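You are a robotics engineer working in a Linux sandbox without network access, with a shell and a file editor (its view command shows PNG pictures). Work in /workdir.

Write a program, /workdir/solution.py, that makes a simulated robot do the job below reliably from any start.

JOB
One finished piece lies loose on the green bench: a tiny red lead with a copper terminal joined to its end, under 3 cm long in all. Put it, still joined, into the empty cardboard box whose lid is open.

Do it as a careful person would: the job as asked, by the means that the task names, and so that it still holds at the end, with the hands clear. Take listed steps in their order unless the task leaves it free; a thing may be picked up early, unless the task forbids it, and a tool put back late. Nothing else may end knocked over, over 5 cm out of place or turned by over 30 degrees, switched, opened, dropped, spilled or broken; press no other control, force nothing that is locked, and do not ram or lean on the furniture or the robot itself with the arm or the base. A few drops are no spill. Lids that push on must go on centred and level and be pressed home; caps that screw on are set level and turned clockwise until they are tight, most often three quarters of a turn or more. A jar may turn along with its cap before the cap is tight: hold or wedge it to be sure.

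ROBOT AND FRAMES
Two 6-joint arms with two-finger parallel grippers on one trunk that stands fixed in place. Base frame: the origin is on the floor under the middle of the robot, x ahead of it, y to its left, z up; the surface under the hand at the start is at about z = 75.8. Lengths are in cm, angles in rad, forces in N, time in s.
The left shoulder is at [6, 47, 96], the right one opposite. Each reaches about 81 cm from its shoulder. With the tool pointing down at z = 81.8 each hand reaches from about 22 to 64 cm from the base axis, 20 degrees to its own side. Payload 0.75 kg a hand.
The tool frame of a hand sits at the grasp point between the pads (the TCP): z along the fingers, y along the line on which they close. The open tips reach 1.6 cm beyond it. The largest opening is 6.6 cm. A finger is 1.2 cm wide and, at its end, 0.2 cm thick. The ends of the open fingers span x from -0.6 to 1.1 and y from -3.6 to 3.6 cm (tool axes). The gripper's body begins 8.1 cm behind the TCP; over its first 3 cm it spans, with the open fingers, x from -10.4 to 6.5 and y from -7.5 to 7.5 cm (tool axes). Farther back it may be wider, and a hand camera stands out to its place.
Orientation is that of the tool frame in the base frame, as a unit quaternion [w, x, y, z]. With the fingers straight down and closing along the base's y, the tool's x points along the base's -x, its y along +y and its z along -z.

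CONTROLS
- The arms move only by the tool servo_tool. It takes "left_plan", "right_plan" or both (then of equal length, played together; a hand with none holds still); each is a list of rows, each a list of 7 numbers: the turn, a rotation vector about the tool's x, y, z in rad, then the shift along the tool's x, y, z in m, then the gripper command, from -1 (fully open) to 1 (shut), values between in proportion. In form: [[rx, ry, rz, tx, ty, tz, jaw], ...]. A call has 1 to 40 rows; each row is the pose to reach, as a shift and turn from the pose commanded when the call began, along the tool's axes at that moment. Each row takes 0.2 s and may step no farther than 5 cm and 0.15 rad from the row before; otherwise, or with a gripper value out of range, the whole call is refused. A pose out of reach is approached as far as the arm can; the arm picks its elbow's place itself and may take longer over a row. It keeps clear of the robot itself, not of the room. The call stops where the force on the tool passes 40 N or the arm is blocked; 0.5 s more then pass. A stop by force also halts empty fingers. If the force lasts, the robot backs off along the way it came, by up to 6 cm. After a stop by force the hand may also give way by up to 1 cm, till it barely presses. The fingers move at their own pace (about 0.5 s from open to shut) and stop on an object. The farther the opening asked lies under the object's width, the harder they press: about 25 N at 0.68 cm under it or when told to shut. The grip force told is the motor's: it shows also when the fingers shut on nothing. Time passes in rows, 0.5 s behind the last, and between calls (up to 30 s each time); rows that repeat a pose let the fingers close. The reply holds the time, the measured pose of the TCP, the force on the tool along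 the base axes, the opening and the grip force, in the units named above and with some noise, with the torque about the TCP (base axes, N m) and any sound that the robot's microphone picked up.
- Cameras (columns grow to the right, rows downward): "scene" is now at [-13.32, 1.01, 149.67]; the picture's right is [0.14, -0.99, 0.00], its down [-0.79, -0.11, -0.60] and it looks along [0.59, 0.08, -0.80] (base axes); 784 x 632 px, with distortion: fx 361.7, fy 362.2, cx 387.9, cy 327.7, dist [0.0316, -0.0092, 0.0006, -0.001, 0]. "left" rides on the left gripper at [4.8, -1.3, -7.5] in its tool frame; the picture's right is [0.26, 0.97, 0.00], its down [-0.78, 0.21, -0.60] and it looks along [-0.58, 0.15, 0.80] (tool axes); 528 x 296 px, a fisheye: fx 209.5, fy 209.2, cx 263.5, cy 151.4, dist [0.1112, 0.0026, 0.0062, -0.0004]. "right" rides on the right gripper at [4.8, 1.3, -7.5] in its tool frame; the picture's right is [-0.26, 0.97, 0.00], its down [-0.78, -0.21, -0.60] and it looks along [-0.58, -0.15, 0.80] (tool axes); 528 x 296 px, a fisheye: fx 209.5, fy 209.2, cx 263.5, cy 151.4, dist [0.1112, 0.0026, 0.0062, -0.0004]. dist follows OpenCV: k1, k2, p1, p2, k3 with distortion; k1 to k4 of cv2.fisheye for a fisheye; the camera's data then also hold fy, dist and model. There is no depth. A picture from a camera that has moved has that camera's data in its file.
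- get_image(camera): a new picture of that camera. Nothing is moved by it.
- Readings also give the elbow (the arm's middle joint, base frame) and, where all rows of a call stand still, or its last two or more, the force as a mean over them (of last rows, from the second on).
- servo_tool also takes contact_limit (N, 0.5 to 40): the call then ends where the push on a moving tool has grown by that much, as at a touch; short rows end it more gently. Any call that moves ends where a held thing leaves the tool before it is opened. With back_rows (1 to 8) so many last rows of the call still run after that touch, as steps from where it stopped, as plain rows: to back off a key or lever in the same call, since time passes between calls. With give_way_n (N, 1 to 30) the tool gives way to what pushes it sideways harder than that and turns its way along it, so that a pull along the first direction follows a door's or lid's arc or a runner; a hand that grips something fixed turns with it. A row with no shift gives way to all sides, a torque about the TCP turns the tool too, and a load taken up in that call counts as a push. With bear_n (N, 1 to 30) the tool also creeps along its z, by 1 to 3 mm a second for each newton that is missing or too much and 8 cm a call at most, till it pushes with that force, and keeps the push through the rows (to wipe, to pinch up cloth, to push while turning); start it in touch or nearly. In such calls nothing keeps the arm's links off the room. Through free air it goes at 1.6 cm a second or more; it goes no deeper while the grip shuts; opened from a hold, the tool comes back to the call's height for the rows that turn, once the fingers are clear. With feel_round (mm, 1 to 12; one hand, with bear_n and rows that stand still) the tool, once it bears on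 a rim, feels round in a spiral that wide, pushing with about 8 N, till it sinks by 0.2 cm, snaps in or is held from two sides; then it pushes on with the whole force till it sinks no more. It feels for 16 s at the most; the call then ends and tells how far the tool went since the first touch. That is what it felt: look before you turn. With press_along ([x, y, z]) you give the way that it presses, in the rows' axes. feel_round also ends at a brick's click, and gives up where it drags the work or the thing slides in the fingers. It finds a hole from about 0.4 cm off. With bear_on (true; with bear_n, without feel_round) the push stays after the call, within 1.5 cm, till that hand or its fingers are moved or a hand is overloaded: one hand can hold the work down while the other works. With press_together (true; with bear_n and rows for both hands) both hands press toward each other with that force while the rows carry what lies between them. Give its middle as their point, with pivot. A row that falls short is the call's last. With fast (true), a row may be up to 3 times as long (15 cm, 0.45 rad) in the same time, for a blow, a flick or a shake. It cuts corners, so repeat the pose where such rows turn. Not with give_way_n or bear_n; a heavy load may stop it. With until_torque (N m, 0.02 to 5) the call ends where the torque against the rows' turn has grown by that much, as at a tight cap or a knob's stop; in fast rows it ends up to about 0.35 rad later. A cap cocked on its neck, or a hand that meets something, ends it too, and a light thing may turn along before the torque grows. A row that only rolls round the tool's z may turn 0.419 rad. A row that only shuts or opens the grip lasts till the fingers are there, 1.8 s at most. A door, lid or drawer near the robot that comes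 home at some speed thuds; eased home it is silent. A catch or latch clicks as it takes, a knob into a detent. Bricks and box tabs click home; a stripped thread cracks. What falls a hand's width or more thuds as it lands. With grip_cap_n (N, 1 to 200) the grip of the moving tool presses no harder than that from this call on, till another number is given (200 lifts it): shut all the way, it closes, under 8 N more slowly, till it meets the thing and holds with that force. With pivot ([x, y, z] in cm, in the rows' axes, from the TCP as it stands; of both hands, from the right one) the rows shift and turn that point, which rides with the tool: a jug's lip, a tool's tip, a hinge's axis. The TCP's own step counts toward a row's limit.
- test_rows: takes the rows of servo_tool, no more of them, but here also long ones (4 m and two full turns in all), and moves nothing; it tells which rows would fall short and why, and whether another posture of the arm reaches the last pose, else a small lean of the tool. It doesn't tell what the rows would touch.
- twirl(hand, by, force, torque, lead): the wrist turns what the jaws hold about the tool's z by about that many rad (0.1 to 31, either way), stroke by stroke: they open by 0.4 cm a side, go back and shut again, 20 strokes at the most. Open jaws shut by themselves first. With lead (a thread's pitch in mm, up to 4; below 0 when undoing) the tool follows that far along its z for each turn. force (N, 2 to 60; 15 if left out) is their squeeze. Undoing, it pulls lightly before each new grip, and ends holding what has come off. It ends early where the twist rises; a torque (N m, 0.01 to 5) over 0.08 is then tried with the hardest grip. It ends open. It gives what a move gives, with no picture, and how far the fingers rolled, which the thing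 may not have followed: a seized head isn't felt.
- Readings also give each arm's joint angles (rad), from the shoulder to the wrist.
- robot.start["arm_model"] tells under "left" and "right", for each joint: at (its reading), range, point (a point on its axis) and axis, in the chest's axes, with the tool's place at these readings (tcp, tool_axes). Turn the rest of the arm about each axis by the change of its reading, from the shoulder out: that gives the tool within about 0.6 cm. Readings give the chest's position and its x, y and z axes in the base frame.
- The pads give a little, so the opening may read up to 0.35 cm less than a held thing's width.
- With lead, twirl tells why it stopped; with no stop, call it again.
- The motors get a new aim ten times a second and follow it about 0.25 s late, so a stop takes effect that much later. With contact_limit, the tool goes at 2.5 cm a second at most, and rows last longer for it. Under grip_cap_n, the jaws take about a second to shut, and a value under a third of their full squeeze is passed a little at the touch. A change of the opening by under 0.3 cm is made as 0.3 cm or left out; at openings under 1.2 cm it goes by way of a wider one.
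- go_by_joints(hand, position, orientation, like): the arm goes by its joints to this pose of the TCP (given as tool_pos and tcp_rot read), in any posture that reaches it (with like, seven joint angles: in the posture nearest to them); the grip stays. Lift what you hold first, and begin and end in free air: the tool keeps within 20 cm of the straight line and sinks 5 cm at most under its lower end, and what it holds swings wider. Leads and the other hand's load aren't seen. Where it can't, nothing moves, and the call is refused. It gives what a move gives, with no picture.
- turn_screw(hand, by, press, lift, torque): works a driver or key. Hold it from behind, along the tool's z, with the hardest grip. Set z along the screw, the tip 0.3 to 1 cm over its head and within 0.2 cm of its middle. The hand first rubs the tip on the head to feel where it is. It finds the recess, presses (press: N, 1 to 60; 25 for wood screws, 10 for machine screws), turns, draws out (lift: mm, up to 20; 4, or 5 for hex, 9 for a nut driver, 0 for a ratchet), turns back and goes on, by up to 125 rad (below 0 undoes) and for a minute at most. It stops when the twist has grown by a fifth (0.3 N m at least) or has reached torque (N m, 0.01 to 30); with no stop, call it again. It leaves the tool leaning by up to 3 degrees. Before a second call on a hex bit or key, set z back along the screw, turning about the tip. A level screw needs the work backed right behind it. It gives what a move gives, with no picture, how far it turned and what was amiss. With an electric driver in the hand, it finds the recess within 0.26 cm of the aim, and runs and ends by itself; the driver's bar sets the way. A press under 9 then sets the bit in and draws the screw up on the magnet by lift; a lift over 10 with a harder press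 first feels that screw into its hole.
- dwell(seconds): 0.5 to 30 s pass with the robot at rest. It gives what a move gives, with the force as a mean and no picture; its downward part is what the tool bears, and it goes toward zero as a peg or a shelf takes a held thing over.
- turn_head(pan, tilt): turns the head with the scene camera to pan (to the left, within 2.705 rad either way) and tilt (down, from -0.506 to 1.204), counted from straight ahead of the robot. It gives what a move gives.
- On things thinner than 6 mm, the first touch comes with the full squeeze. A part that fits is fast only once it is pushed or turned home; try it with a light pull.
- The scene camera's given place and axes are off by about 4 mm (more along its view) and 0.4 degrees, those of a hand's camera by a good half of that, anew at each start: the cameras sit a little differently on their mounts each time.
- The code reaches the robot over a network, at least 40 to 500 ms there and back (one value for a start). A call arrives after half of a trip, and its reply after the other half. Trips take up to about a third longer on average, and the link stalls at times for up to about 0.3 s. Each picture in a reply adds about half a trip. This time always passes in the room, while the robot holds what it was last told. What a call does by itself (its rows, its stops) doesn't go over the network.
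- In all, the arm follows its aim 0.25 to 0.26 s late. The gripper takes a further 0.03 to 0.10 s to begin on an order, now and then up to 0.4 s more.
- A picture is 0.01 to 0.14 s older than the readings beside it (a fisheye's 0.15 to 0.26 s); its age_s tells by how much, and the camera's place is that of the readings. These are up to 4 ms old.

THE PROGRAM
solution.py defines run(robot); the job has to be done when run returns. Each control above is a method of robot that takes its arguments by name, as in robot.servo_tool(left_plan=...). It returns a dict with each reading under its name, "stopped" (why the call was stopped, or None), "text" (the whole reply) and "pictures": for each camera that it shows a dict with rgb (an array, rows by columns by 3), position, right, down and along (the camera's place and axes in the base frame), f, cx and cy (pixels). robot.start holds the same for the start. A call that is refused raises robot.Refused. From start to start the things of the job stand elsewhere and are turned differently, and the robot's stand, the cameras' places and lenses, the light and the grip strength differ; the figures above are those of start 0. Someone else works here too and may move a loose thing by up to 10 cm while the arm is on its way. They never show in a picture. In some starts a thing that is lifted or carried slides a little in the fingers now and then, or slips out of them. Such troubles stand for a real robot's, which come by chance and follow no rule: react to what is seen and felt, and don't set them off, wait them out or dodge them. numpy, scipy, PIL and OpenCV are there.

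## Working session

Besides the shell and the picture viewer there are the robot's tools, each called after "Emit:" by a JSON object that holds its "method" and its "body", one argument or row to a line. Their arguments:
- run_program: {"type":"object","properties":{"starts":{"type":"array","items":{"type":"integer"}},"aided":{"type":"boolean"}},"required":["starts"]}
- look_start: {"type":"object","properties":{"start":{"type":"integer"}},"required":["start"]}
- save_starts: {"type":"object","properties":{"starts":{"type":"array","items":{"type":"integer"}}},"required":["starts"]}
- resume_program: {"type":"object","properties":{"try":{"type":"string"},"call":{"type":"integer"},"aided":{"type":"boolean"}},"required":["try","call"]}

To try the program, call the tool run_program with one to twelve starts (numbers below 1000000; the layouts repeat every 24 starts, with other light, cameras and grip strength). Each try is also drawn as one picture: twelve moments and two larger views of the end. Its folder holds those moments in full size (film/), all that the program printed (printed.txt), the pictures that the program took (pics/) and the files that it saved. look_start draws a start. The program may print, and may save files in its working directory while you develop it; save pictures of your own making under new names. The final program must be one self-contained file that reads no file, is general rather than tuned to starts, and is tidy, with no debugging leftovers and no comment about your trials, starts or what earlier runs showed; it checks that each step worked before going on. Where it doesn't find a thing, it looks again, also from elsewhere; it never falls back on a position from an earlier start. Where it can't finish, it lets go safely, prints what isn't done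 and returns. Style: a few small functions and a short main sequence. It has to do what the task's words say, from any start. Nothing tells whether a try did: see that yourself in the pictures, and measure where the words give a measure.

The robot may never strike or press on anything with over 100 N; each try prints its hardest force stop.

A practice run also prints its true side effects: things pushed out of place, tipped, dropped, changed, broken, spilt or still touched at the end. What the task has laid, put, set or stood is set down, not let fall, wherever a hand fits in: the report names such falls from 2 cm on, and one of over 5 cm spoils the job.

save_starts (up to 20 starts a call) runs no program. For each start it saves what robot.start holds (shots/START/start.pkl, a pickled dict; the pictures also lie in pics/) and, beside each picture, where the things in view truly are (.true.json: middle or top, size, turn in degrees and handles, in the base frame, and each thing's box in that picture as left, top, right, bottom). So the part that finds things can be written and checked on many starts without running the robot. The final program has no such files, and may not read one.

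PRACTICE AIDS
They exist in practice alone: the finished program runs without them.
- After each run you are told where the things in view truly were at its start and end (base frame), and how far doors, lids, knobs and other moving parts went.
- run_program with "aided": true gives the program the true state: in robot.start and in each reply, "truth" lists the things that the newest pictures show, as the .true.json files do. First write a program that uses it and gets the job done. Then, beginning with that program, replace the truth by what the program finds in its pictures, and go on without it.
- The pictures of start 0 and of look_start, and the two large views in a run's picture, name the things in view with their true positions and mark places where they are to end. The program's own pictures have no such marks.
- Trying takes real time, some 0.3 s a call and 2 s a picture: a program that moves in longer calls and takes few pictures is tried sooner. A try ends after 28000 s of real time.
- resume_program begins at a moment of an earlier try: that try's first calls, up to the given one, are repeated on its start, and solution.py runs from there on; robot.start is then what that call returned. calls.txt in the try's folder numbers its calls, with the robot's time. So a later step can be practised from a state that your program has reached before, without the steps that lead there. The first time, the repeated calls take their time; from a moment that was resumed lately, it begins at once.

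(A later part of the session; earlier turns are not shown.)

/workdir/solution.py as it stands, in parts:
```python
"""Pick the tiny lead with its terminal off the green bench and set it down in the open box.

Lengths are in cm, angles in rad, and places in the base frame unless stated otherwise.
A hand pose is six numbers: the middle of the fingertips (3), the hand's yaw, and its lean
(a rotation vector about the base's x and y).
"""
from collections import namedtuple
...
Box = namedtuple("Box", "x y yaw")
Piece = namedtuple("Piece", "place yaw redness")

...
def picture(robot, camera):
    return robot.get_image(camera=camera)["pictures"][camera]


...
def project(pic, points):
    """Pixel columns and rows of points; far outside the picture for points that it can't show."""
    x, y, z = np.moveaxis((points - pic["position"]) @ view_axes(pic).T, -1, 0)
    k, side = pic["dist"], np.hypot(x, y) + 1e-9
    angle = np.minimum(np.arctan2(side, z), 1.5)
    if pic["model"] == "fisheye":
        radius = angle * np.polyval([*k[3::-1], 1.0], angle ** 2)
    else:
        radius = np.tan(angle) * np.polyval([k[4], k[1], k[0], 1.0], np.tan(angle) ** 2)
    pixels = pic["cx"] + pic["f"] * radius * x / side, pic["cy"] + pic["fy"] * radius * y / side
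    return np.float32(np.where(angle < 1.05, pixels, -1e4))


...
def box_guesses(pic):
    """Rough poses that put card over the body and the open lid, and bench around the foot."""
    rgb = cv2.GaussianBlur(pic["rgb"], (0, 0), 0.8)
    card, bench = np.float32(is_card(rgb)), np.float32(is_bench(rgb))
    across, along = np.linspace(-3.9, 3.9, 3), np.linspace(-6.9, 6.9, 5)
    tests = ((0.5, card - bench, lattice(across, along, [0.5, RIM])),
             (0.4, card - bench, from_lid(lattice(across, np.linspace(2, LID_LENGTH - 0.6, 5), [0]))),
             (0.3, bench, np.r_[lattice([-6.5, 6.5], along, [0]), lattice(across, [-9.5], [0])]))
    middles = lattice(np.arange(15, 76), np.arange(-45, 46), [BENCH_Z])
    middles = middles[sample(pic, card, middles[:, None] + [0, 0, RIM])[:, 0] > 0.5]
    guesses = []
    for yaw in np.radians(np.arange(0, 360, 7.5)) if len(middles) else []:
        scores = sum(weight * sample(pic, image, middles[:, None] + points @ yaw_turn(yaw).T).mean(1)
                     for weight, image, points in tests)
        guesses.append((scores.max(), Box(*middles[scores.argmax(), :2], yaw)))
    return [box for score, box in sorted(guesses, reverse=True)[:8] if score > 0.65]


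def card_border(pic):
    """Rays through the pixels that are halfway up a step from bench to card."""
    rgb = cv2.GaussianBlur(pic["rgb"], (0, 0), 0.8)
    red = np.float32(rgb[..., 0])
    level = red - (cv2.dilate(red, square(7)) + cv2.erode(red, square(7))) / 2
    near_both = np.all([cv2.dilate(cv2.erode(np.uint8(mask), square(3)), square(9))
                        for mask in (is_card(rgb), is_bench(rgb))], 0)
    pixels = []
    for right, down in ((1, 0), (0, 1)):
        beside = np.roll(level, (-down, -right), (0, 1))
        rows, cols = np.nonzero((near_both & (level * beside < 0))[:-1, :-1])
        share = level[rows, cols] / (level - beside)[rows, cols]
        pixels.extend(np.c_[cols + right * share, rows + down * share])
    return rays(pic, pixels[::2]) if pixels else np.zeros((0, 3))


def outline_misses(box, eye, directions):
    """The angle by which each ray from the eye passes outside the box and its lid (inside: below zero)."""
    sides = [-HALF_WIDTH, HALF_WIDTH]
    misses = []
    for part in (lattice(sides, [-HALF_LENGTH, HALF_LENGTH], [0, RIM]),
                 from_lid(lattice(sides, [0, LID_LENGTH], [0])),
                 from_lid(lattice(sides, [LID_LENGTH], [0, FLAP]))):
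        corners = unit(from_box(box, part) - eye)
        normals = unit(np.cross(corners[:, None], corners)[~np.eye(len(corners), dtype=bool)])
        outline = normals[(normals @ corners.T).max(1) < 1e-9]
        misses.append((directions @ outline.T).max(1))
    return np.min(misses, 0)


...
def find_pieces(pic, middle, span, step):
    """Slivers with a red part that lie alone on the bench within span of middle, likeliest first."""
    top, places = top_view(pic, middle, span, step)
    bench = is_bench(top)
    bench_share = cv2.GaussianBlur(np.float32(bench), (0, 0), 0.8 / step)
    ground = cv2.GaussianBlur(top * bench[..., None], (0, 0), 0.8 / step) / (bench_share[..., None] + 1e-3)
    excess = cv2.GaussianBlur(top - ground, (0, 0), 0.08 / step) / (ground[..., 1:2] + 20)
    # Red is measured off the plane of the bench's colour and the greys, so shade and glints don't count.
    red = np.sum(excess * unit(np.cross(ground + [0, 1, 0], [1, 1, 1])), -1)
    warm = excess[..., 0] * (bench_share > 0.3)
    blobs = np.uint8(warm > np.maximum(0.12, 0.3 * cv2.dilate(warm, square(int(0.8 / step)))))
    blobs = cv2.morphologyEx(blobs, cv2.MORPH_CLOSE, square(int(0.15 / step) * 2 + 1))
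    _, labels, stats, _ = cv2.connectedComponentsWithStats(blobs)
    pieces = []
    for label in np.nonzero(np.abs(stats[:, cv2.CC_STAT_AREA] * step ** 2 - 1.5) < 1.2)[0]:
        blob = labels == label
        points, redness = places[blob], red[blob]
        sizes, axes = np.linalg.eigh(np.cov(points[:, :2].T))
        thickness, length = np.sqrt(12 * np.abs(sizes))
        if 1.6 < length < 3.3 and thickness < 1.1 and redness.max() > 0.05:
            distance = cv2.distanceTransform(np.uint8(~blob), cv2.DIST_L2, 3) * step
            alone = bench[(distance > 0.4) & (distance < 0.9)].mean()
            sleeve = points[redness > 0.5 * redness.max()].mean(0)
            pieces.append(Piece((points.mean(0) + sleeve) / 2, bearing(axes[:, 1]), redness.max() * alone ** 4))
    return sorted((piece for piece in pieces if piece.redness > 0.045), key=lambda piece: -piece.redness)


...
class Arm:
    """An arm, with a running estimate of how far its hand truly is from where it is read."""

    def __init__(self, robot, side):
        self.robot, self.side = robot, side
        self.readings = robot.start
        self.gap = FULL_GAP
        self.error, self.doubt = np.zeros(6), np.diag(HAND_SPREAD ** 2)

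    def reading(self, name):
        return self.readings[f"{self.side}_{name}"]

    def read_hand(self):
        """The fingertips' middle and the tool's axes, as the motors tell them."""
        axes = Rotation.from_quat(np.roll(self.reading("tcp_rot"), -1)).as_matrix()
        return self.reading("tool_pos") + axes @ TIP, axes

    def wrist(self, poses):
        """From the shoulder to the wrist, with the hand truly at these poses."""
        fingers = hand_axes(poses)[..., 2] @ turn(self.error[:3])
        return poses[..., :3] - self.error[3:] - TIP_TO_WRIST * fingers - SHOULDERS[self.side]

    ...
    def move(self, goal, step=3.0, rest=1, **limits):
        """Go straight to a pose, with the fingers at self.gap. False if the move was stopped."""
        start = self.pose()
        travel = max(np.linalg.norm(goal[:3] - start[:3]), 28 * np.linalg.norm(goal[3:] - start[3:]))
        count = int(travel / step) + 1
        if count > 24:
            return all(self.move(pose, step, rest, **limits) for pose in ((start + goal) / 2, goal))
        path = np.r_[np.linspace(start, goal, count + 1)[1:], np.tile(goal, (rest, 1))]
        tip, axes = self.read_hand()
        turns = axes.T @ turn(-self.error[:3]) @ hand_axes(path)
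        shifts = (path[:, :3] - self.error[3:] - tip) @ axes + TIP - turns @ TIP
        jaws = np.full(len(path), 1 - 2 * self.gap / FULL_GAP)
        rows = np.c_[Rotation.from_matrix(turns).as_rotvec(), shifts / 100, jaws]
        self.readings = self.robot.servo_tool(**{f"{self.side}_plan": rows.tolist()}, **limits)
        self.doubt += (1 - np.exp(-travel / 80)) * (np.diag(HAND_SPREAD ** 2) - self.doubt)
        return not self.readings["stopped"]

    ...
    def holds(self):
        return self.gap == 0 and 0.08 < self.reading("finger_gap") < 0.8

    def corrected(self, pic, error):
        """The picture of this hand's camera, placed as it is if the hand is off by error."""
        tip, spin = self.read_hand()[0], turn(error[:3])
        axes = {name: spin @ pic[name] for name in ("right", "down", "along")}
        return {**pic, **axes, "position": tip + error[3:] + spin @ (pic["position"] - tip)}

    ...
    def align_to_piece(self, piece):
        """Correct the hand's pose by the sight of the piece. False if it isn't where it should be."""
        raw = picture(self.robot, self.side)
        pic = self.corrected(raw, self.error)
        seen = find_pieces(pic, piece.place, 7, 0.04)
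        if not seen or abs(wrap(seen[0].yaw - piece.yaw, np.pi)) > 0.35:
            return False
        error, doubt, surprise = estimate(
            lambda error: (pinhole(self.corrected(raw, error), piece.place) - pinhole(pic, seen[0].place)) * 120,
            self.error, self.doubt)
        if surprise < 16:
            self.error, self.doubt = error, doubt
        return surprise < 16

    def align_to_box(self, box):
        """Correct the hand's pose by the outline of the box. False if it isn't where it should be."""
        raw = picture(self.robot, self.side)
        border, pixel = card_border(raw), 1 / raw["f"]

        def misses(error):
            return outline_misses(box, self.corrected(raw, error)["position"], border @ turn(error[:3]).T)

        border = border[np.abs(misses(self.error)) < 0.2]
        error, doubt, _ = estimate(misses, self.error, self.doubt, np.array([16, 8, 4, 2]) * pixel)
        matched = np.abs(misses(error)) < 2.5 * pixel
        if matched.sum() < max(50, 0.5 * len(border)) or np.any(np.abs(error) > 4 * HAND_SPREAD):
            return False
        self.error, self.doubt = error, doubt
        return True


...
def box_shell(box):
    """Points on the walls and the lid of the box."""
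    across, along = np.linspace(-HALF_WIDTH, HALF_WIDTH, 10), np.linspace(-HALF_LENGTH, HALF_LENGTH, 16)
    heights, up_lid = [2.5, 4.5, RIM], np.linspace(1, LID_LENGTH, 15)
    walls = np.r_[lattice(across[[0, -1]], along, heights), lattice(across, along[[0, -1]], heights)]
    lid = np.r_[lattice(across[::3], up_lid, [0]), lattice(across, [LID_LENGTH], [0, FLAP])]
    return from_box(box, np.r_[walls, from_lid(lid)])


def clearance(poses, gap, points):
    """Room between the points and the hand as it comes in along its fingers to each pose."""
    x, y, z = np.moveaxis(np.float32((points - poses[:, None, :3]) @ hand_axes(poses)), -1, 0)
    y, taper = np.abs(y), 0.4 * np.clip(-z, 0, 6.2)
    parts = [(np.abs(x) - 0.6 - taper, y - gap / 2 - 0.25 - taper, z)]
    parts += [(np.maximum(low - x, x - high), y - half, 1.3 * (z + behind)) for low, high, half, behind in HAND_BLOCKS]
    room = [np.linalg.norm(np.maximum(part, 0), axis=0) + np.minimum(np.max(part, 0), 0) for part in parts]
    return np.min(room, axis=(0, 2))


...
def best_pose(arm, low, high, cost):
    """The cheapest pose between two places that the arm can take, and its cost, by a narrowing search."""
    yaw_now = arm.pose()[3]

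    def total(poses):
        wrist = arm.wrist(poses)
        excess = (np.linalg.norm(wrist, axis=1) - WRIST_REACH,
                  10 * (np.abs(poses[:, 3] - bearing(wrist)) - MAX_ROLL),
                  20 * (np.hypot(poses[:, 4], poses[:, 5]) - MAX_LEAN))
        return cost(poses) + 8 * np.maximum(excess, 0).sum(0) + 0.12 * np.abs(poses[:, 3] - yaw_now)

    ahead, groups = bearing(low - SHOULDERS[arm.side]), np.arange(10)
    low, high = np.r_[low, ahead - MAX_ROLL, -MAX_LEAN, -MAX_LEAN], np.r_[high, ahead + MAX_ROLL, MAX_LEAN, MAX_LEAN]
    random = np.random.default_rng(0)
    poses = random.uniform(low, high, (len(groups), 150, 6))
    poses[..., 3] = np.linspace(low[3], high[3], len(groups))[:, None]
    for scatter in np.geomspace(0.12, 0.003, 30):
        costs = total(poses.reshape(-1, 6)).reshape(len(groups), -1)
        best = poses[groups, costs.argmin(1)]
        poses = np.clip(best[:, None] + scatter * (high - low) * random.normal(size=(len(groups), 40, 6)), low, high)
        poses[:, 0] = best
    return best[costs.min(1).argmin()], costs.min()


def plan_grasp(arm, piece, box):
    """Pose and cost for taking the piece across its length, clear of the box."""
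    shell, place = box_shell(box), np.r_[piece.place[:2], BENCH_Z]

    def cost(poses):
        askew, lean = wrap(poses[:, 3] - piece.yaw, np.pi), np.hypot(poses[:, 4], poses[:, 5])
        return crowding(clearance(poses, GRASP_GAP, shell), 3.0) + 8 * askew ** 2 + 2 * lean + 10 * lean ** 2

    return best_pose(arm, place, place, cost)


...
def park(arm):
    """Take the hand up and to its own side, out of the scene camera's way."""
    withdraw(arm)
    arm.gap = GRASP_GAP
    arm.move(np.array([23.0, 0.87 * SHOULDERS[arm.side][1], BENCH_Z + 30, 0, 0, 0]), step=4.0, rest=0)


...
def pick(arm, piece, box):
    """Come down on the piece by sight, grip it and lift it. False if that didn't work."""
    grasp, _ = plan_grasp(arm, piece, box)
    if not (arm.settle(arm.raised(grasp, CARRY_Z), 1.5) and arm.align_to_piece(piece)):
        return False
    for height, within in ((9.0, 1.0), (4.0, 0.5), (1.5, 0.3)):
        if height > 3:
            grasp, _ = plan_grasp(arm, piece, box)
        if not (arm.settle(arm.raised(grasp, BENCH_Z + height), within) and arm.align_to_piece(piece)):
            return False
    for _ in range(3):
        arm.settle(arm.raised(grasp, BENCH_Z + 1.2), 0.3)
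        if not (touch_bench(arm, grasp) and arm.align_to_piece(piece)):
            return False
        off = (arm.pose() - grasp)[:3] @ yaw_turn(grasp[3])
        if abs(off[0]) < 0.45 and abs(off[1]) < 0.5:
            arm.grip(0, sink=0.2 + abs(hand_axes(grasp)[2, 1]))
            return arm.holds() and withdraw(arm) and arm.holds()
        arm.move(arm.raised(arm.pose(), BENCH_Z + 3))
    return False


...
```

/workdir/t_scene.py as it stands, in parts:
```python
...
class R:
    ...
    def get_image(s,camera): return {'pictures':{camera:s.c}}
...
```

View /workdir/v/a.png

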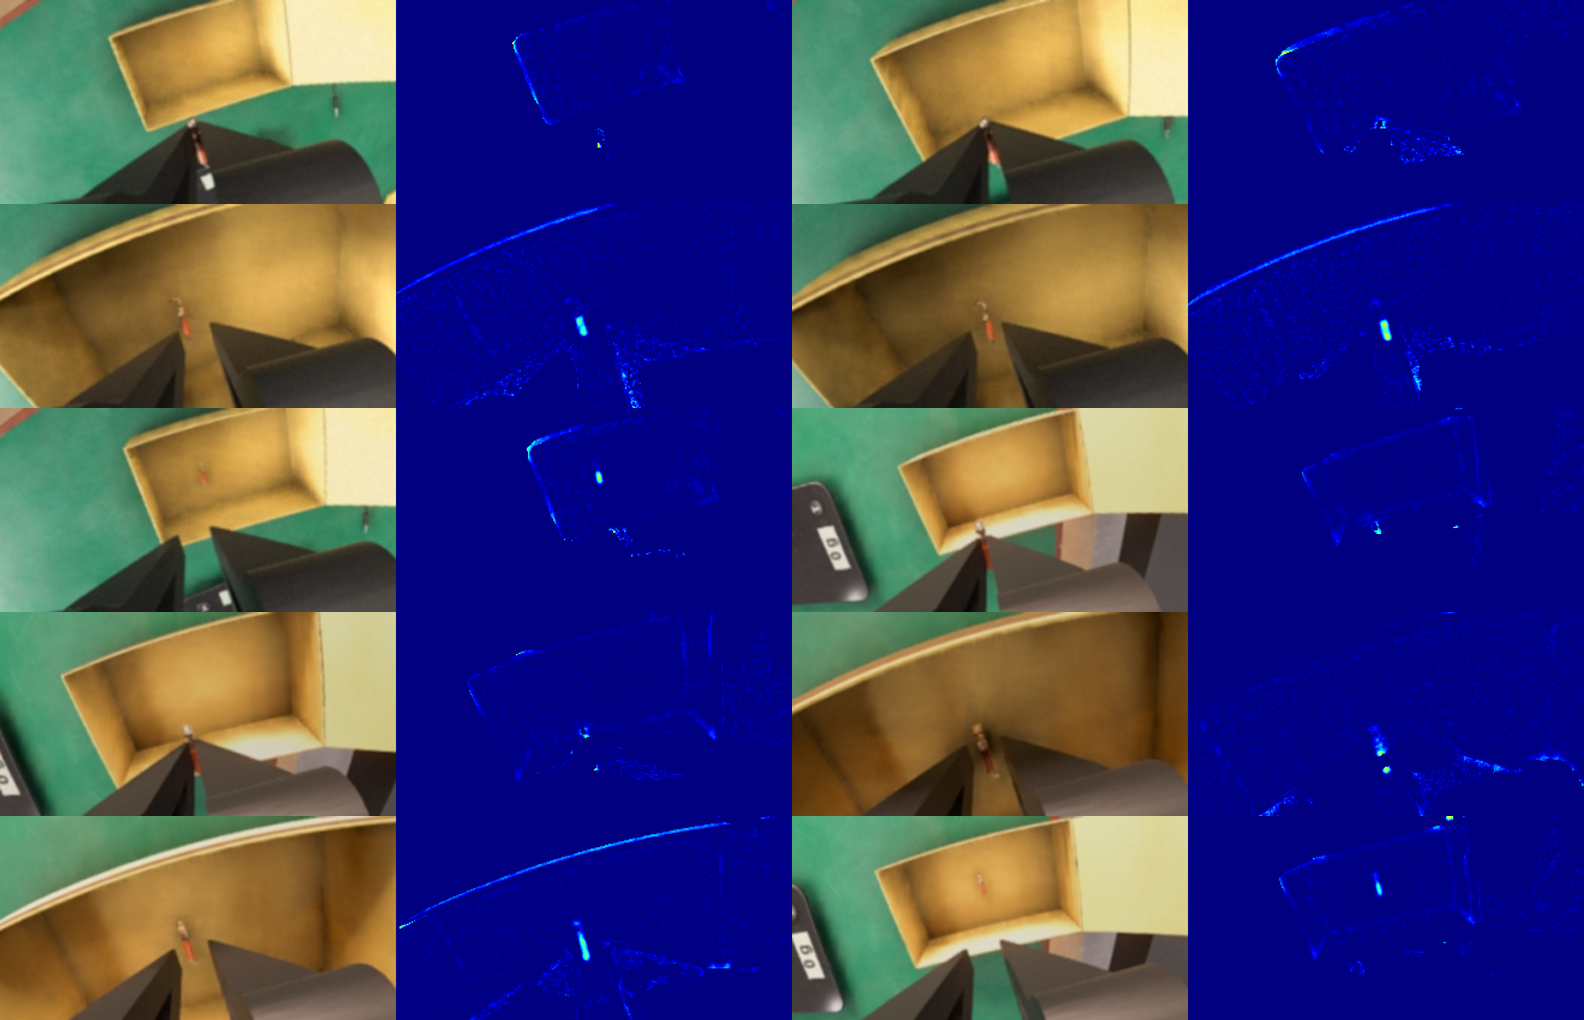

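```bash
cd /workdir && cp core.py core_v1.py && cat > core.py <<'EOF'
"""Pick the tiny lead with its terminal off the green bench and set it down in the open box.

Lengths are in cm, angles in rad, and places in the base frame unless stated otherwise.
A hand pose is six numbers: the middle of the fingertips (3), the hand's yaw, and its lean
(a rotation vector about the base's x and y).
"""
from collections import namedtuple
from itertools import product

import cv2
import numpy as np
from scipy.optimize import least_squares
from scipy.spatial.transform import Rotation

BENCH_Z = 76.0
PIECE_Z = BENCH_Z + 0.2
CARRY_Z = BENCH_Z + 17.0
WORK_MIDDLE, WORK_RADIUS = (42.0, 0.0), 40.0
HEAD_POSES = ((0.0, 0.95), (0.3, 0.8), (-0.3, 1.05))

# The box in its own frame: origin under its middle, y towards the hinge of the lid.
HALF_WIDTH, HALF_LENGTH, FLOOR, RIM = 4.5, 7.5, 0.4, 6.5
HINGE = np.array([0.0, HALF_LENGTH, RIM])
LID_AXES = Rotation.from_euler("x", 30, degrees=True).as_matrix()
LID_LENGTH, FLAP = 15.0, 1.4

SHOULDERS = {"left": np.array([6.0, 47.0, 96.0]), "right": np.array([6.0, -47.0, 96.0])}
TIP = np.array([0.25, 0.0, 1.6])  # middle of the fingertips in the tool frame
TIP_TO_WRIST, EASY_REACH, FULL_REACH = 21.6, 57.0, 59.5
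MAX_ROLL, MAX_LEAN = 2.5, 0.6
GRASP_GAP, RELEASE_GAP, FULL_GAP = 2.0, 1.3, 6.6
# Rail, cameras and wrist of the hand: least x, greatest x, half width in y, distance behind the tips.
HAND_BLOCKS = ((-2.6, 2.0, 7.5, 8.6), (0.0, 6.4, 2.2, 8.5), (-11.3, 0.0, 2.6, 9.9), (-3.7, 3.3, 3.5, 9.5))
# How far a hand may truly be turned (3) and shifted (3) from its readings.
HAND_SPREAD = np.array([0.05, 0.05, 0.05, 0.8, 0.8, 0.4])
# Planning costs: of passing the piece to the other arm, and of a pose that is too bad to try.
RELAY_COST, HOPELESS = 4.0, 14.0

Box = namedtuple("Box", "x y yaw")
Piece = namedtuple("Piece", "place yaw")


# ---------------------------------------------------------------- geometry

def turn(vector):
    return Rotation.from_rotvec(vector).as_matrix()


def yaw_turn(angle):
    return turn([0.0, 0.0, angle])


def length(vectors):
    return np.linalg.norm(vectors, axis=-1)


def unit(vectors):
    return vectors / length(vectors)[..., None]


def bearing(vectors):
    return np.arctan2(vectors[..., 1], vectors[..., 0])


def wrap(angle, period=2 * np.pi):
    return (angle + period / 2) % period - period / 2


def lattice(*values):
    return np.array(list(product(*values)), float)


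def grid(xs, ys, z):
    return np.stack(np.broadcast_arrays(xs[:, None], ys, z), -1)


def from_box(box, points):
    return np.asarray(points) @ yaw_turn(box.yaw).T + [box.x, box.y, BENCH_Z]


def to_box(box, points):
    return (np.asarray(points) - [box.x, box.y, BENCH_Z]) @ yaw_turn(box.yaw)


def from_lid(points):
    return points @ LID_AXES.T + HINGE


def hand_axes(poses):
    lean, yaw = poses[..., [4, 5, 5]] * [1, 1, 0], poses[..., [3, 3, 3]] * [0, 0, 1]
    return turn(lean) @ turn(yaw) @ np.diag([-1.0, 1.0, -1.0])


def estimate(misfit, mean, doubt, tolerances=(None,)):
    """Least squares with a prior: value, covariance, surprise. Ever narrower tolerances shed outliers."""
    weights = np.linalg.cholesky(np.linalg.inv(doubt)).T

    def errors(change, tolerance):
        miss = misfit(mean + change)
        return np.r_[miss if tolerance is None else 0.5 * miss / np.hypot(miss, tolerance), weights @ change]

    change = np.zeros(len(mean))
    for tolerance in tolerances:
        fit = least_squares(errors, change, x_scale=np.sqrt(np.diag(doubt)), args=(tolerance,), max_nfev=25)
        change = fit.x
    return mean + change, np.linalg.inv(fit.jac.T @ fit.jac), 2 * fit.cost


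# ---------------------------------------------------------------- cameras

def picture(robot, camera):
    return robot.get_image(camera=camera)["pictures"][camera]


def view_axes(pic):
    return np.array([pic["right"], pic["down"], pic["along"]])


def sight_line(pic, points):
    """Directions to points in the camera's own axes."""
    return unit((points - pic["position"]) @ view_axes(pic).T)


def sample(pic, image, points):
    """Values of an image of this camera at a two-dimensional array of points; zero out of view."""
    x, y, z = np.moveaxis(sight_line(pic, points), -1, 0)
    k, side = pic["dist"], np.hypot(x, y) + 1e-9
    angle = np.minimum(np.arctan2(side, z), 1.5)
    if pic["model"] == "fisheye":
        radius = angle * np.polyval([*k[3::-1], 1.0], angle ** 2)
    else:
        radius = np.tan(angle) * np.polyval([k[4], k[1], k[0], 1.0], np.tan(angle) ** 2)
    pixels = pic["cx"] + pic["f"] * radius * x / side, pic["cy"] + pic["fy"] * radius * y / side
    return cv2.remap(image, *np.float32(np.where(angle < 1.05, pixels, -1e4)), cv2.INTER_LINEAR)


def rays(pic, pixels):
    lens = np.array([[pic["f"], 0, pic["cx"]], [0, pic["fy"], pic["cy"]], [0, 0, 1]])
    undistort = cv2.fisheye.undistortPoints if pic["model"] == "fisheye" else cv2.undistortPoints
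    flat = undistort(np.float64(pixels).reshape(-1, 1, 2), lens, np.float64(pic["dist"])).reshape(-1, 2)
    return unit(np.c_[flat, np.ones(len(flat))] @ view_axes(pic))


def top_view(pic, middle, radius, step):
    """A round part of the picture laid flat on the bench, and the place of each of its pixels."""
    ticks = np.arange(-radius - 1, radius + 1, step)
    places = grid(middle[0] + ticks, middle[1] + ticks, PIECE_Z)
    inside = np.hypot(ticks[:, None], ticks) < radius
    return np.float32(sample(pic, pic["rgb"], places) * inside[..., None]), places


def hsv(rgb):
    return cv2.split(cv2.cvtColor(np.float32(rgb) / 255, cv2.COLOR_RGB2HSV))


def is_bench(rgb):
    hue, sat, val = hsv(rgb)
    return (hue > 110) & (hue < 180) & (sat > 0.2) & (val > 0.14)


def is_card(rgb):
    hue, sat, val = hsv(rgb)
    return ((hue > 35) & (hue < 85) & (sat > 0.2) & (val > 0.35)) | ((val > 0.9) & (sat <= 0.2))


def square(size):
    return np.ones((size, size), np.uint8)


def blur(image, sigma):
    return cv2.GaussianBlur(image, (0, 0), sigma)


# ---------------------------------------------------------------- seeing the box

def box_guesses(pic):
    """Rough poses that put card over the body and the open lid, and bench around the foot."""
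    rgb = blur(pic["rgb"], 0.8)
    card, bench = np.float32(is_card(rgb)), np.float32(is_bench(rgb))
    across, along = np.linspace(-3.9, 3.9, 3), np.linspace(-6.9, 6.9, 5)
    tests = ((0.5, card - bench, lattice(across, along, [0.5, RIM])),
             (0.4, card - bench, from_lid(lattice(across, np.linspace(2, LID_LENGTH - 0.6, 5), [0]))),
             (0.3, bench, np.r_[lattice([-6.5, 6.5], along, [0]), lattice(across, [-9.5], [0])]))
    ticks = np.arange(-WORK_RADIUS, WORK_RADIUS)
    middles = lattice(WORK_MIDDLE[0] + ticks, WORK_MIDDLE[1] + ticks, [BENCH_Z])
    middles = middles[sample(pic, card, middles[:, None] + [0, 0, RIM])[:, 0] > 0.5]
    guesses = []
    for yaw in np.radians(np.arange(0, 360, 7.5)) if len(middles) else []:
        scores = sum(weight * sample(pic, image, middles[:, None] + points @ yaw_turn(yaw).T).mean(1)
                     for weight, image, points in tests)
        guesses.append((scores.max(), Box(*middles[scores.argmax(), :2], yaw)))
    return [box for score, box in sorted(guesses, reverse=True)[:8] if score > 0.65]


def card_border(pic):
    """Rays through the pixels that are halfway up a step from bench to card."""
    rgb = blur(pic["rgb"], 0.8)
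    red = np.float32(rgb[..., 0])
    level = red - (cv2.dilate(red, square(7)) + cv2.erode(red, square(7))) / 2
    near_both = np.all([cv2.dilate(cv2.erode(np.uint8(mask), square(3)), square(9))
                        for mask in (is_card(rgb), is_bench(rgb))], 0)
    pixels = []
    for right, down in ((1, 0), (0, 1)):
        beside = np.roll(level, (-down, -right), (0, 1))
        rows, cols = np.nonzero((near_both & (level * beside < 0))[:-1, :-1])
        share = level[rows, cols] / (level - beside)[rows, cols]
        pixels.extend(np.c_[cols + right * share, rows + down * share])
    return rays(pic, pixels[::2]) if pixels else np.zeros((0, 3))


def outline_misses(box, eye, directions):
    """The angle by which each ray from the eye passes outside the box and its lid (inside: below zero)."""
    sides = [-HALF_WIDTH, HALF_WIDTH]
    misses = []
    for part in (lattice(sides, [-HALF_LENGTH, HALF_LENGTH], [0, RIM]),
                 from_lid(lattice(sides, [0, LID_LENGTH], [0])),
                 from_lid(lattice(sides, [LID_LENGTH], [0, FLAP]))):
        corners = unit(from_box(box, part) - eye)
        normals = unit(np.cross(corners[:, None], corners)[~np.eye(len(corners), dtype=bool)])
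        outline = normals[(normals @ corners.T).max(1) < 1e-9]
        misses.append((directions @ outline.T).max(1))
    return np.min(misses, 0)


def find_box(pic, last=None):
    """The open box in a picture, or None. The pose in which it was last seen is one more guess."""
    border, pixel = card_border(pic), 1 / pic["f"]

    def misses(values):
        return outline_misses(Box(*values[:3]), pic["position"] + [0, 0, values[3]], border)

    best, best_match = None, 40
    for guess in ([last] if last else []) + box_guesses(pic):
        values, _, _ = estimate(misses, np.r_[guess, 0], np.diag([2, 2, 0.1, 0.4]) ** 2, (4 * pixel, 1.5 * pixel))
        match = np.sum(np.abs(misses(values)) < 1.5 * pixel)
        if match > best_match:
            best, best_match = Box(*values[:3]), match
    return best


# ---------------------------------------------------------------- seeing the piece

def stand_out(top, bench, step):
    """How much warmer and how much redder than the bench around it each pixel of a top view is."""
    share = blur(np.float32(bench), 0.8 / step)
    ground = blur(top * bench[..., None], 0.8 / step) / (share[..., None] + 1e-3)
    excess = blur(top - ground, 0.08 / step) / (ground[..., 1:2] + 20)
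    # Red is measured off the plane of the bench's colour and the greys, so shade and glints don't count.
    return excess[..., 0] * (share > 0.3), np.sum(excess * unit(np.cross(ground + [0, 1, 0], [1, 1, 1])), -1)


def find_piece(pic, middle=WORK_MIDDLE, radius=WORK_RADIUS, step=0.1):
    """The likeliest sliver with a red part that lies alone on the bench near middle, or None."""
    top, places = top_view(pic, middle, radius, step)
    bench = is_bench(top)
    warm, red = stand_out(top, bench, step)
    blobs = np.uint8(warm > np.maximum(0.12, 0.3 * cv2.dilate(warm, square(int(0.8 / step)))))
    blobs = cv2.morphologyEx(blobs, cv2.MORPH_CLOSE, square(int(0.15 / step) * 2 + 1))
    _, labels, stats, _ = cv2.connectedComponentsWithStats(blobs)
    best, best_score = None, 0.045
    for label in np.nonzero(np.abs(stats[:, cv2.CC_STAT_AREA] * step ** 2 - 1.5) < 1.2)[0]:
        blob = labels == label
        points, redness = places[blob], red[blob]
        spreads, axes = np.linalg.eigh(np.cov(points[:, :2].T))
        width, size = np.sqrt(12 * np.abs(spreads))
        distance = cv2.distanceTransform(np.uint8(~blob), cv2.DIST_L2, 3) * step
        score = redness.max() * bench[(distance > 0.4) & (distance < 0.9)].mean() ** 4
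        if 1.6 < size < 3.3 and width < 1.1 and score > best_score:
            sleeve = points[redness > 0.5 * redness.max()].mean(0)
            best, best_score = Piece((points.mean(0) + sleeve) / 2, bearing(axes[:, 1])), score
    return best


def shows_piece_inside(pic, box):
    """Whether a red spot lies on the part of the box's floor that the picture shows."""
    floor = grid(np.arange(-HALF_WIDTH, HALF_WIDTH, 0.1), np.arange(-HALF_LENGTH, HALF_LENGTH, 0.1), FLOOR)
    eye = to_box(box, pic["position"])
    at_rim = floor + (eye - floor) * (RIM - FLOOR) / (eye[2] - FLOOR)
    in_view = np.all(np.abs(at_rim[..., :2]) < [HALF_WIDTH - 0.8, HALF_LENGTH - 0.8], -1)
    top = blur(sample(pic, pic["rgb"], from_box(box, floor)), 0.8)
    (hue, sat, _), (card_hue, card_sat, card_val) = hsv(top), hsv(cv2.medianBlur(top, 13))
    card = cv2.erode(np.uint8((card_hue > 20) & (card_hue < 85) & (card_sat > 0.3) & (card_val > 0.2)), square(7))
    return np.sum(in_view & (card > 0) & (sat > 0.3) & (wrap(card_hue - hue, 360) > 6)) >= 8


# ---------------------------------------------------------------- one arm

class Arm:
    """An arm, with a running estimate of how far its hand truly is from where it is read."""

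    def __init__(self, robot, side):
        self.robot, self.side = robot, side
        self.readings = robot.start
        self.gap = FULL_GAP
        self.forget_error()

    def forget_error(self):
        self.error, self.doubt = np.zeros(6), np.diag(HAND_SPREAD ** 2)

    def reading(self, name):
        return self.readings[f"{self.side}_{name}"]

    def read_hand(self):
        """The fingertips' middle and the tool's axes, as the motors tell them."""
        axes = Rotation.from_quat(np.roll(self.reading("tcp_rot"), -1)).as_matrix()
        return self.reading("tool_pos") + axes @ TIP, axes

    def wrist(self, poses):
        """From the shoulder to the wrist, with the hand truly at these poses."""
        fingers = hand_axes(poses)[..., 2] @ turn(self.error[:3])
        return poses[..., :3] - self.error[3:] - TIP_TO_WRIST * fingers - SHOULDERS[self.side]

    def pose(self):
        tip, axes = self.read_hand()
        axes = turn(self.error[:3]) @ axes
        lean = Rotation.align_vectors([axes[:, 2]], [[0, 0, -1]])[0].as_rotvec()
        pose = np.r_[tip + self.error[3:], bearing(-turn(-lean) @ axes[:, 0]), lean[:2]]
        ahead = bearing(self.wrist(pose))
        pose[3] = ahead + wrap(pose[3] - ahead)
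        return pose

    def at_height(self, pose, z, reach=None):
        """The pose slid along its fingers to height z, leaning more where the reach demands it."""
        reach = reach or np.clip(length(self.wrist(pose)), EASY_REACH, FULL_REACH)
        fingers = hand_axes(pose)[:, 2]
        pose = np.r_[pose[:3] + fingers * (z - pose[2]) / fingers[2], pose[3:]]
        for _ in range(80):
            wrist = self.wrist(pose)
            if length(wrist) > reach + 0.2:
                pose[4:] += 0.01 * unit(np.array([wrist[1], -wrist[0]]))
        return pose

    def move(self, goal, step=3.0, rest=1):
        """Go straight to a pose, with the fingers at self.gap. False if the move was stopped or refused."""
        start = self.pose()
        travel = max(length(goal[:3] - start[:3]), 32 * length(goal[3:] - start[3:]))
        count = int(travel / step) + 1
        if count > 24:
            return all(self.move(pose, step, rest) for pose in ((start + goal) / 2, goal))
        path = np.r_[np.linspace(start, goal, count + 1)[1:], np.tile(goal, (rest, 1))]
        tip, axes = self.read_hand()
        turns = axes.T @ turn(-self.error[:3]) @ hand_axes(path)
        shifts = (path[:, :3] - self.error[3:] - tip) @ axes + TIP - turns @ TIP
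        jaws = np.full(len(path), 1 - 2 * self.gap / FULL_GAP)
        rows = np.c_[Rotation.from_matrix(turns).as_rotvec(), shifts / 100, jaws]
        try:
            self.readings = self.robot.servo_tool(**{f"{self.side}_plan": rows.tolist()})
        except self.robot.Refused:
            return False
        self.doubt += (1 - np.exp(-travel / 80)) * (np.diag(HAND_SPREAD ** 2) - self.doubt)
        return not self.readings["stopped"]

    def settle(self, pose, height, within):
        """Go to this height over a pose, and correct what the soft joints leave. False if it stays far off."""
        goal = self.at_height(pose, BENCH_Z + height)
        for _ in range(4):
            if not self.move(goal):
                return False
            off = length((self.pose() - goal) * [1, 1, 0.5, 5, 8, 8])
            if off < within:
                break
        return off < within + 0.6

    def grip(self, gap):
        self.gap = gap
        self.move(self.pose(), rest=4)

    def holds(self):
        return self.gap == 0 and 0.08 < self.reading("finger_gap") < 0.8

    def corrected(self, pic, error):
        """The picture of this hand's camera, placed as it is if the hand is off by error."""
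        tip, spin = self.read_hand()[0], turn(error[:3])
        axes = {name: spin @ pic[name] for name in ("right", "down", "along")}
        return {**pic, **axes, "position": tip + error[3:] + spin @ (pic["position"] - tip)}

    def look(self):
        return self.corrected(picture(self.robot, self.side), self.error)

    def learn(self, misfit):
        """Take in a measurement of the hand's error, unless it is too surprising to be true."""
        error, doubt, surprise = estimate(misfit, self.error, self.doubt)
        if surprise < 16:
            self.error, self.doubt = error, doubt
        return surprise < 16

    def align_to_piece(self, piece):
        """Correct the hand's pose by the sight of the piece. False if it isn't where it should be."""
        raw = picture(self.robot, self.side)
        pic = self.corrected(raw, self.error)
        seen = find_piece(pic, piece.place, 7, 0.04)
        if not seen or abs(wrap(seen.yaw - piece.yaw, np.pi)) > 0.35:
            return False
        sight = sight_line(pic, seen.place)
        return self.learn(lambda error: (sight_line(self.corrected(raw, error), piece.place) - sight) / 0.008)

    def align_to_box(self, box):
        """Correct the hand's pose by the outline of the box. False if it isn't where it should be."""
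        raw = picture(self.robot, self.side)
        border, pixel = card_border(raw), 1 / raw["f"]

        def misses(error):
            return outline_misses(box, self.corrected(raw, error)["position"], border @ turn(error[:3]).T)

        border = border[np.abs(misses(self.error)) < 0.2]
        error, doubt, _ = estimate(misses, self.error, self.doubt, np.array([16, 8, 4, 2]) * pixel)
        matched = np.abs(misses(error)) < 2.5 * pixel
        if matched.sum() < max(50, 0.5 * len(border)) or np.any(np.abs(error) > 4 * HAND_SPREAD):
            return False
        self.error, self.doubt = error, doubt
        return True


# ---------------------------------------------------------------- planning

def box_shell(box):
    """Points on the walls and the lid of the box."""
    across, along = np.linspace(-HALF_WIDTH, HALF_WIDTH, 10), np.linspace(-HALF_LENGTH, HALF_LENGTH, 16)
    heights, up_lid = [2.5, 4.5, RIM], np.linspace(1, LID_LENGTH, 15)
    walls = np.r_[lattice(across[[0, -1]], along, heights), lattice(across, along[[0, -1]], heights)]
    lid = np.r_[lattice(across[::3], up_lid, [0]), lattice(across, [LID_LENGTH], [0, FLAP])]
    return from_box(box, np.r_[walls, from_lid(lid)])


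def clearance(poses, gap, points):
    """Room between the points and the hand as it comes in along its fingers to each pose."""
    x, y, z = np.moveaxis(np.float32((points - poses[:, None, :3]) @ hand_axes(poses)), -1, 0)
    y, taper = np.abs(y), 0.4 * np.clip(-z, 0, 6.2)
    parts = [(np.abs(x) - 0.6 - taper, y - gap / 2 - 0.25 - taper, z)]
    parts += [(np.maximum(low - x, x - high), y - half, 1.3 * (z + behind)) for low, high, half, behind in HAND_BLOCKS]
    room = [np.linalg.norm(np.maximum(part, 0), axis=0) + np.minimum(np.max(part, 0), 0) for part in parts]
    return np.min(room, axis=(0, 2))


def crowding(room, wanted):
    return 1.5 * np.maximum(wanted - room, 0) ** 2 / wanted + 4 * np.maximum(0.7 - room, 0)


def strain(arm, poses):
    """The cost of stretching, rolling and leaning the arm to each pose."""
    wrist = arm.wrist(poses)
    excess = (length(wrist) - FULL_REACH, 10 * (np.abs(poses[:, 3] - bearing(wrist)) - MAX_ROLL),
              20 * (length(poses[:, 4:]) - MAX_LEAN))
    return 8 * np.maximum(excess, 0).sum(0) + 0.2 * np.maximum(length(wrist) - EASY_REACH, 0) ** 2


def best_pose(arm, low, high, cost):
    """The cheapest pose between two places that the arm can take, and its cost, by a narrowing search."""
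    yaw_now, ahead, groups = arm.pose()[3], bearing(low - SHOULDERS[arm.side]), np.arange(10)
    low, high = np.r_[low, ahead - MAX_ROLL, -MAX_LEAN, -MAX_LEAN], np.r_[high, ahead + MAX_ROLL, MAX_LEAN, MAX_LEAN]
    random = np.random.default_rng(0)
    poses = random.uniform(low, high, (len(groups), 150, 6))
    poses[..., 3] = np.linspace(low[3], high[3], len(groups))[:, None]
    for scatter in np.geomspace(0.12, 0.003, 30):
        flat = poses.reshape(-1, 6)
        costs = (cost(flat) + strain(arm, flat) + 0.12 * np.abs(flat[:, 3] - yaw_now)).reshape(len(groups), -1)
        best = poses[groups, costs.argmin(1)]
        poses = np.clip(best[:, None] + scatter * (high - low) * random.normal(size=(len(groups), 40, 6)), low, high)
        poses[:, 0] = best
    return best[costs.min(1).argmin()], costs.min()


def plan_grasp(arm, piece, box):
    """Pose and cost for taking the piece across its length, clear of the box."""
    shell, place = box_shell(box), np.r_[piece.place[:2], BENCH_Z]

    def cost(poses):
        askew, lean = wrap(poses[:, 3] - piece.yaw, np.pi), length(poses[:, 4:])
        return crowding(clearance(poses, GRASP_GAP, shell), 3.0) + 8 * askew ** 2 + 2 * lean + 10 * lean ** 2

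    return best_pose(arm, place, place, cost)


def plan_release(arm, box):
    """Pose and cost for letting go on the floor of the box, or as low over it as the hand fits."""
    shell, lowest = box_shell(box), FLOOR + 0.3

    def cost(poses):
        spot, lean = to_box(box, poses[:, :3]), length(poses[:, 4:])
        stray = np.maximum(np.abs(spot[:, :2]) - [HALF_WIDTH - 2.2, HALF_LENGTH - 3.0], 0).sum(1)
        fall = spot[:, 2] - lowest
        return (crowding(clearance(poses, RELEASE_GAP, shell), 2.0) + 10 * stray + 1.5 * fall + 0.5 * fall ** 2
                + lean + 2 * lean ** 2 + 0.05 * length(spot[:, :2]))

    return best_pose(arm, from_box(box, [0, 0, lowest]) - [5, 5, 0], from_box(box, [0, 0, lowest + 3]) + [5, 5, 0], cost)


def choose_arms(arms, piece, box):
    """The arm that picks the piece up and the arm that can put it in the box; None if there are none."""
    grasps, releases = [plan_grasp(arm, piece, box)[1] for arm in arms], [plan_release(arm, box)[1] for arm in arms]
    costs = np.add.outer(grasps, releases) + RELAY_COST * (1 - np.eye(2))
    picker, packer = np.unravel_index(costs.argmin(), costs.shape)
    return (arms[picker], arms[packer]) if max(grasps[picker], releases[packer]) < HOPELESS else None


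def free_spot(pic, box):
    """A bare place on the bench, away from the box, that both arms reach as easily as may be."""
    top, places = top_view(pic, WORK_MIDDLE, WORK_RADIUS, 1.0)
    bare = cv2.distanceTransform(np.uint8(is_bench(top)), cv2.DIST_L2, 3)
    off_box = length(places[:, :, None, :2] - box_shell(box)[:, :2]).min(-1)
    stretch = np.max([length(places - shoulder) for shoulder in SHOULDERS.values()], 0)
    cost = stretch - 10 * np.minimum(bare, 4.5) - 2 * np.minimum(off_box, 8)
    return places.reshape(-1, 3)[cost.argmin()]


# ---------------------------------------------------------------- steps

def withdraw(arm):
    return arm.pose()[2] > CARRY_Z - 2 or arm.move(arm.at_height(arm.pose(), CARRY_Z + 1), step=2.0)


def park(arm):
    """Take the hand up and to its own side, out of the scene camera's way."""
    home = np.array([23.0, 0.87 * SHOULDERS[arm.side][1], BENCH_Z + 30, 0, 0, 0])
    arm.gap = 0 if arm.holds() else min(arm.gap, GRASP_GAP) or RELEASE_GAP
    for _ in range(3):
        if length(arm.pose()[:3] - home[:3]) > 6 and withdraw(arm):
            arm.move(home, step=4.0, rest=0)


def survey(robot, box):
    """The box and the piece on the bench as the head sees them; None for what it doesn't."""
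    seen = piece = None
    for pan, tilt in HEAD_POSES:
        robot.turn_head(pan=pan, tilt=tilt)
        pic = picture(robot, "scene")
        seen, piece = find_box(pic, box) or seen, find_piece(pic) or piece
        if seen and piece:
            break
    return seen, piece


def search_by_hand(arms, find):
    """Look down on the bench from many places, till find sees its thing in a picture."""
    for arm in arms:
        arm.gap = FULL_GAP
        for x in (28.0, 40.0, 52.0):
            lookout = np.array([x, 0.3 * SHOULDERS[arm.side][1], BENCH_Z + 24, 0, 0, 0])
            arm.move(arm.at_height(lookout, lookout[2], EASY_REACH))
            found = find(arm.look())
            if found:
                break
        park(arm)
        if found:
            return found
    return None


def still_there(robot, piece, box):
    """False if the head sees the piece or the box in a new place."""
    pic = picture(robot, "scene")
    piece_now, box_now = find_piece(pic, piece.place, 14) or piece, find_box(pic, box) or box
    return length(piece_now.place - piece.place) < 1 and length(box_shell(box_now) - box_shell(box)).max() < 2


def touch_bench(arm, grasp):
    """Go down till the hand follows no more, and take its height from the bench. False if that fails."""
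    arm.move(arm.at_height(grasp, BENCH_Z - 0.3), step=0.6)
    for _ in range(5):
        height = arm.pose()[2]
        arm.move(np.r_[grasp[:2], height - 0.5, arm.at_height(grasp, BENCH_Z)[3:]], rest=0)
        if height - arm.pose()[2] < 0.2:
            slope = np.abs(hand_axes(arm.pose())[2])
            offset = BENCH_Z + 0.55 * slope[0] + arm.gap / 2 * slope[1] - arm.read_hand()[0][2]
            return arm.learn(lambda error: (error[5:] - offset) / 0.15)
    return False


def close_in(arm, piece, grasp):
    """From just above the piece, rest the fingertips on the bench at either side of it."""
    for _ in range(3):
        if not (arm.settle(grasp, 4.0, 0.5) and arm.align_to_piece(piece)
                and arm.settle(grasp, 1.5, 0.35) and arm.align_to_piece(piece)
                and touch_bench(arm, grasp) and arm.align_to_piece(piece)):
            return False
        along, across, _ = np.abs((arm.pose() - grasp)[:3] @ yaw_turn(grasp[3]))
        if along < 0.45 and across < 0.55:
            return True
    return False


def pick(arm, piece, box):
    """Come down on the piece by sight, grip it and lift it. False if that didn't work."""
    arm.gap = GRASP_GAP
    for height in (CARRY_Z - BENCH_Z, 10.0):
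        grasp, _ = plan_grasp(arm, piece, box)
        if not (arm.settle(grasp, height, 1.2) and still_there(arm.robot, piece, box) and arm.align_to_piece(piece)):
            return False
    if not close_in(arm, piece, grasp):
        return False
    arm.grip(0)
    return arm.holds() and withdraw(arm) and arm.holds()


def let_go(arm, pose):
    """Lower the piece to a pose, open the fingers and draw them back. False if it didn't get there."""
    height = pose[2] - BENCH_Z
    if not arm.settle(pose, height + 2, 0.4):
        return False
    for _ in range(3):
        if arm.pose()[2] > pose[2] + 0.3 and not arm.move(arm.at_height(pose, pose[2]), step=0.7):
            return False
    if not arm.holds():
        return False
    arm.grip(RELEASE_GAP)
    return True


def hover_over_box(arm, box):
    """Bring the hand over the box by sight. The pose for letting go, or None if that didn't work."""
    for height, within in ((CARRY_Z - BENCH_Z, 1.5), (RIM + 6, 0.8)):
        release, _ = plan_release(arm, box)
        if not (arm.settle(release, height, within) and arm.align_to_box(box)):
            return None
    return release


def put_in_box(arm, box):
    """Set the held piece down in the box. False if the fingers didn't open there."""
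    release = hover_over_box(arm, box)
    return (release is not None and arm.settle(release, RIM + 1.5, 0.4) and arm.align_to_box(box)
            and arm.settle(release, RIM - 1, 0.4) and let_go(arm, release))


def put_on_bench(arm, box):
    """Set the held piece down where either arm can take it up again."""
    park(arm)
    spot = Piece(free_spot(picture(arm.robot, "scene"), box), 0.0)
    pose, _ = plan_grasp(arm, spot, box)
    for _ in range(2):
        if arm.holds() and arm.settle(pose, CARRY_Z - BENCH_Z, 1.5):
            let_go(arm, pose + [0, 0, 0.3, 0, 0, 0])


def deliver(arm, box):
    """Take the held piece to the box, wherever that stands by now. True if it is then seen inside."""
    for _ in range(3):
        box = find_box(picture(arm.robot, "scene"), box) or box
        if not arm.holds() or plan_release(arm, box)[1] > HOPELESS:
            break
        if put_in_box(arm, box):
            return seen_in_box(arm, box, (5.0, 10.0, 17.0))
        park(arm)
    return False


def seen_in_box(arm, box, heights):
    for height in heights:
        arm.move(arm.at_height(arm.pose(), BENCH_Z + height), step=1.5)
        if shows_piece_inside(arm.look(), box):
            return True
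    return False


def look_into_box(arms, box):
    arm = min(arms, key=lambda arm: plan_release(arm, box)[1])
    seen = hover_over_box(arm, box) is not None and seen_in_box(arm, box, (12.0, 18.0))
    park(arm)
    return seen


def pack_piece(robot, arms):
    """Do the job, starting over after each mishap. What went wrong in the end, or None."""
    box = None
    for _ in range(6):
        for arm in arms:
            park(arm)
        box, piece = survey(robot, box)
        box = box or search_by_hand(arms, find_box)
        if not box:
            return "the open box was not found"
        if not piece and look_into_box(arms, box):
            return None
        piece = piece or search_by_hand(arms, find_piece)
        if not piece:
            return "the piece was not found"
        chosen = choose_arms(arms, piece, box)
        if not chosen:
            return "the piece or the box is out of reach"
        picker, packer = chosen
        if pick(picker, piece, box) and picker is packer and deliver(packer, box):
            return None
        if picker.holds():
            put_on_bench(picker, box)
    return "it could not be picked up and carried there"


def run(robot):
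    arms = [Arm(robot, side) for side in SHOULDERS]
    problem = pack_piece(robot, arms)
    for arm in arms:
        park(arm)
    print(f"Not done: the piece is not in the box; {problem}." if problem else "The piece lies in the box.")
EOF
cat > debug_tail.py <<'EOF'


# ================================================================ debug wrapper
import functools, pickle
np.set_printoptions(suppress=True, precision=2, linewidth=200)
_N = [0]; _LOG = []; _LINES = []
def _p(*a): _LINES.append(' '.join(str(x) for x in a))
def _f(v):
    if isinstance(v, Box): return 'Box(%.2f,%.2f,%.1f)' % (v.x, v.y, np.degrees(v.yaw))
    if isinstance(v, Piece): return 'Piece(%.2f,%.2f,yaw %.0f)' % (*v.place[:2], np.degrees(v.yaw))
    if isinstance(v, Arm): return v.side
    if isinstance(v, np.ndarray) and v.shape == (6,): return str(np.r_[v[:3], np.degrees(v[3:]).round(1)])
    if isinstance(v, (list, tuple)): return '[' + ', '.join(_f(x) for x in v[:5]) + ']'
    if isinstance(v, dict): return 'pic'
    if isinstance(v, float): return '%.2f' % v
    if isinstance(v, _Proxy) or callable(v): return ''
    return str(v)
_LOUD = ('pick', 'deliver', 'put_in_box', 'put_on_bench', 'survey', 'look_into_box', 'search_by_hand', 'choose_arms')
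def _trace(f, extra=None):
    @functools.wraps(f)
    def g(*a, **k):
        r = f(*a, **k)
        _p('#%d %s(%s) -> %s %s' % (_N[0], f.__name__, ', '.join(_f(x) for x in a), _f(r), extra(*a) if extra else ''))
        if f.__name__ in _LOUD or (f.__name__ in ('align_to_piece', 'align_to_box', 'settle', 'still_there', 'touch_bench', 'shows_piece_inside') and not r): print(_LINES[-1][:110])
        if f.__name__ == 'shows_piece_inside': _LOG.append((_N[0], 'inside', a[0], tuple(a[1]), r))
        return r
    return g
class _Proxy:
    def __init__(s, r): s.r = r; s.start = r.start; s.Refused = r.Refused; s.last = None
    def __getattr__(s, n):
        def call(**k):
            try: r = getattr(s.r, n)(**k)
            except s.Refused as e: print('REFUSED', e); raise
            _N[0] += 1
            if r.get('truth'):
                t = [(x['name'].split()[-1], x['centre'], x.get('yaw') if x['name'] == 'packing box' else '') for x in r['truth'] if x['name'] in ('joined copper terminal', 'joined red lead', 'packing box')]
                if n == 'get_image' and t != s.last: _p('      truth', t); s.last = t
            if n == 'get_image': _LOG.append((_N[0], k['camera'], r['pictures'][k['camera']], r.get('truth'), s.__dict__.get('rd')))
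            elif 'time' in r: s.rd = {a: b for a, b in r.items() if a not in ('text', 'pictures', 'truth')}
            if r.get('stopped'): _p('      STOP', r['stopped'][:200]); print('#%d' % _N[0], _LINES[-1][:130])
            snd = [l for l in r['text'].split('\n') if 'sound' in l or 'hear' in l]
            if snd: _p('      SOUND', snd); print(_LINES[-1])
            return r
        return call
_err = lambda a, *_: 'err %s %s sd %s %s' % (np.degrees(a.error[:3]).round(1), a.error[3:], np.degrees(np.sqrt(np.diag(a.doubt))[:3]).round(1), np.sqrt(np.diag(a.doubt))[3:])
Arm.move = _trace(Arm.move, lambda a, g, *_: 'off %s F %s d %.1f gap %s t %s' % (_f(a.pose() - g), a.reading('force'), length(a.wrist(a.pose())), a.reading('finger_gap'), a.readings['time']))
Arm.settle = _trace(Arm.settle)
for _n in ('align_to_piece', 'align_to_box'): setattr(Arm, _n, _trace(getattr(Arm, _n), _err))
for _n in ('find_box', 'find_piece', 'plan_grasp', 'plan_release', 'shows_piece_inside', 'free_spot', 'still_there', 'let_go', 'close_in') + _LOUD:
    if _n in globals(): globals()[_n] = _trace(globals()[_n])
touch_bench = _trace(touch_bench, _err)
_run = run
def run(robot):
    try: _run(_Proxy(robot))
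    finally:
        pickle.dump(_LOG, open('log.pkl', 'wb'))
        open('trace.txt', 'w').write('\n'.join(_LINES) + '\n')
EOF
cat core.py debug_tail.py > solution.py && python -c "import solution"
```

```text
(no output)
```

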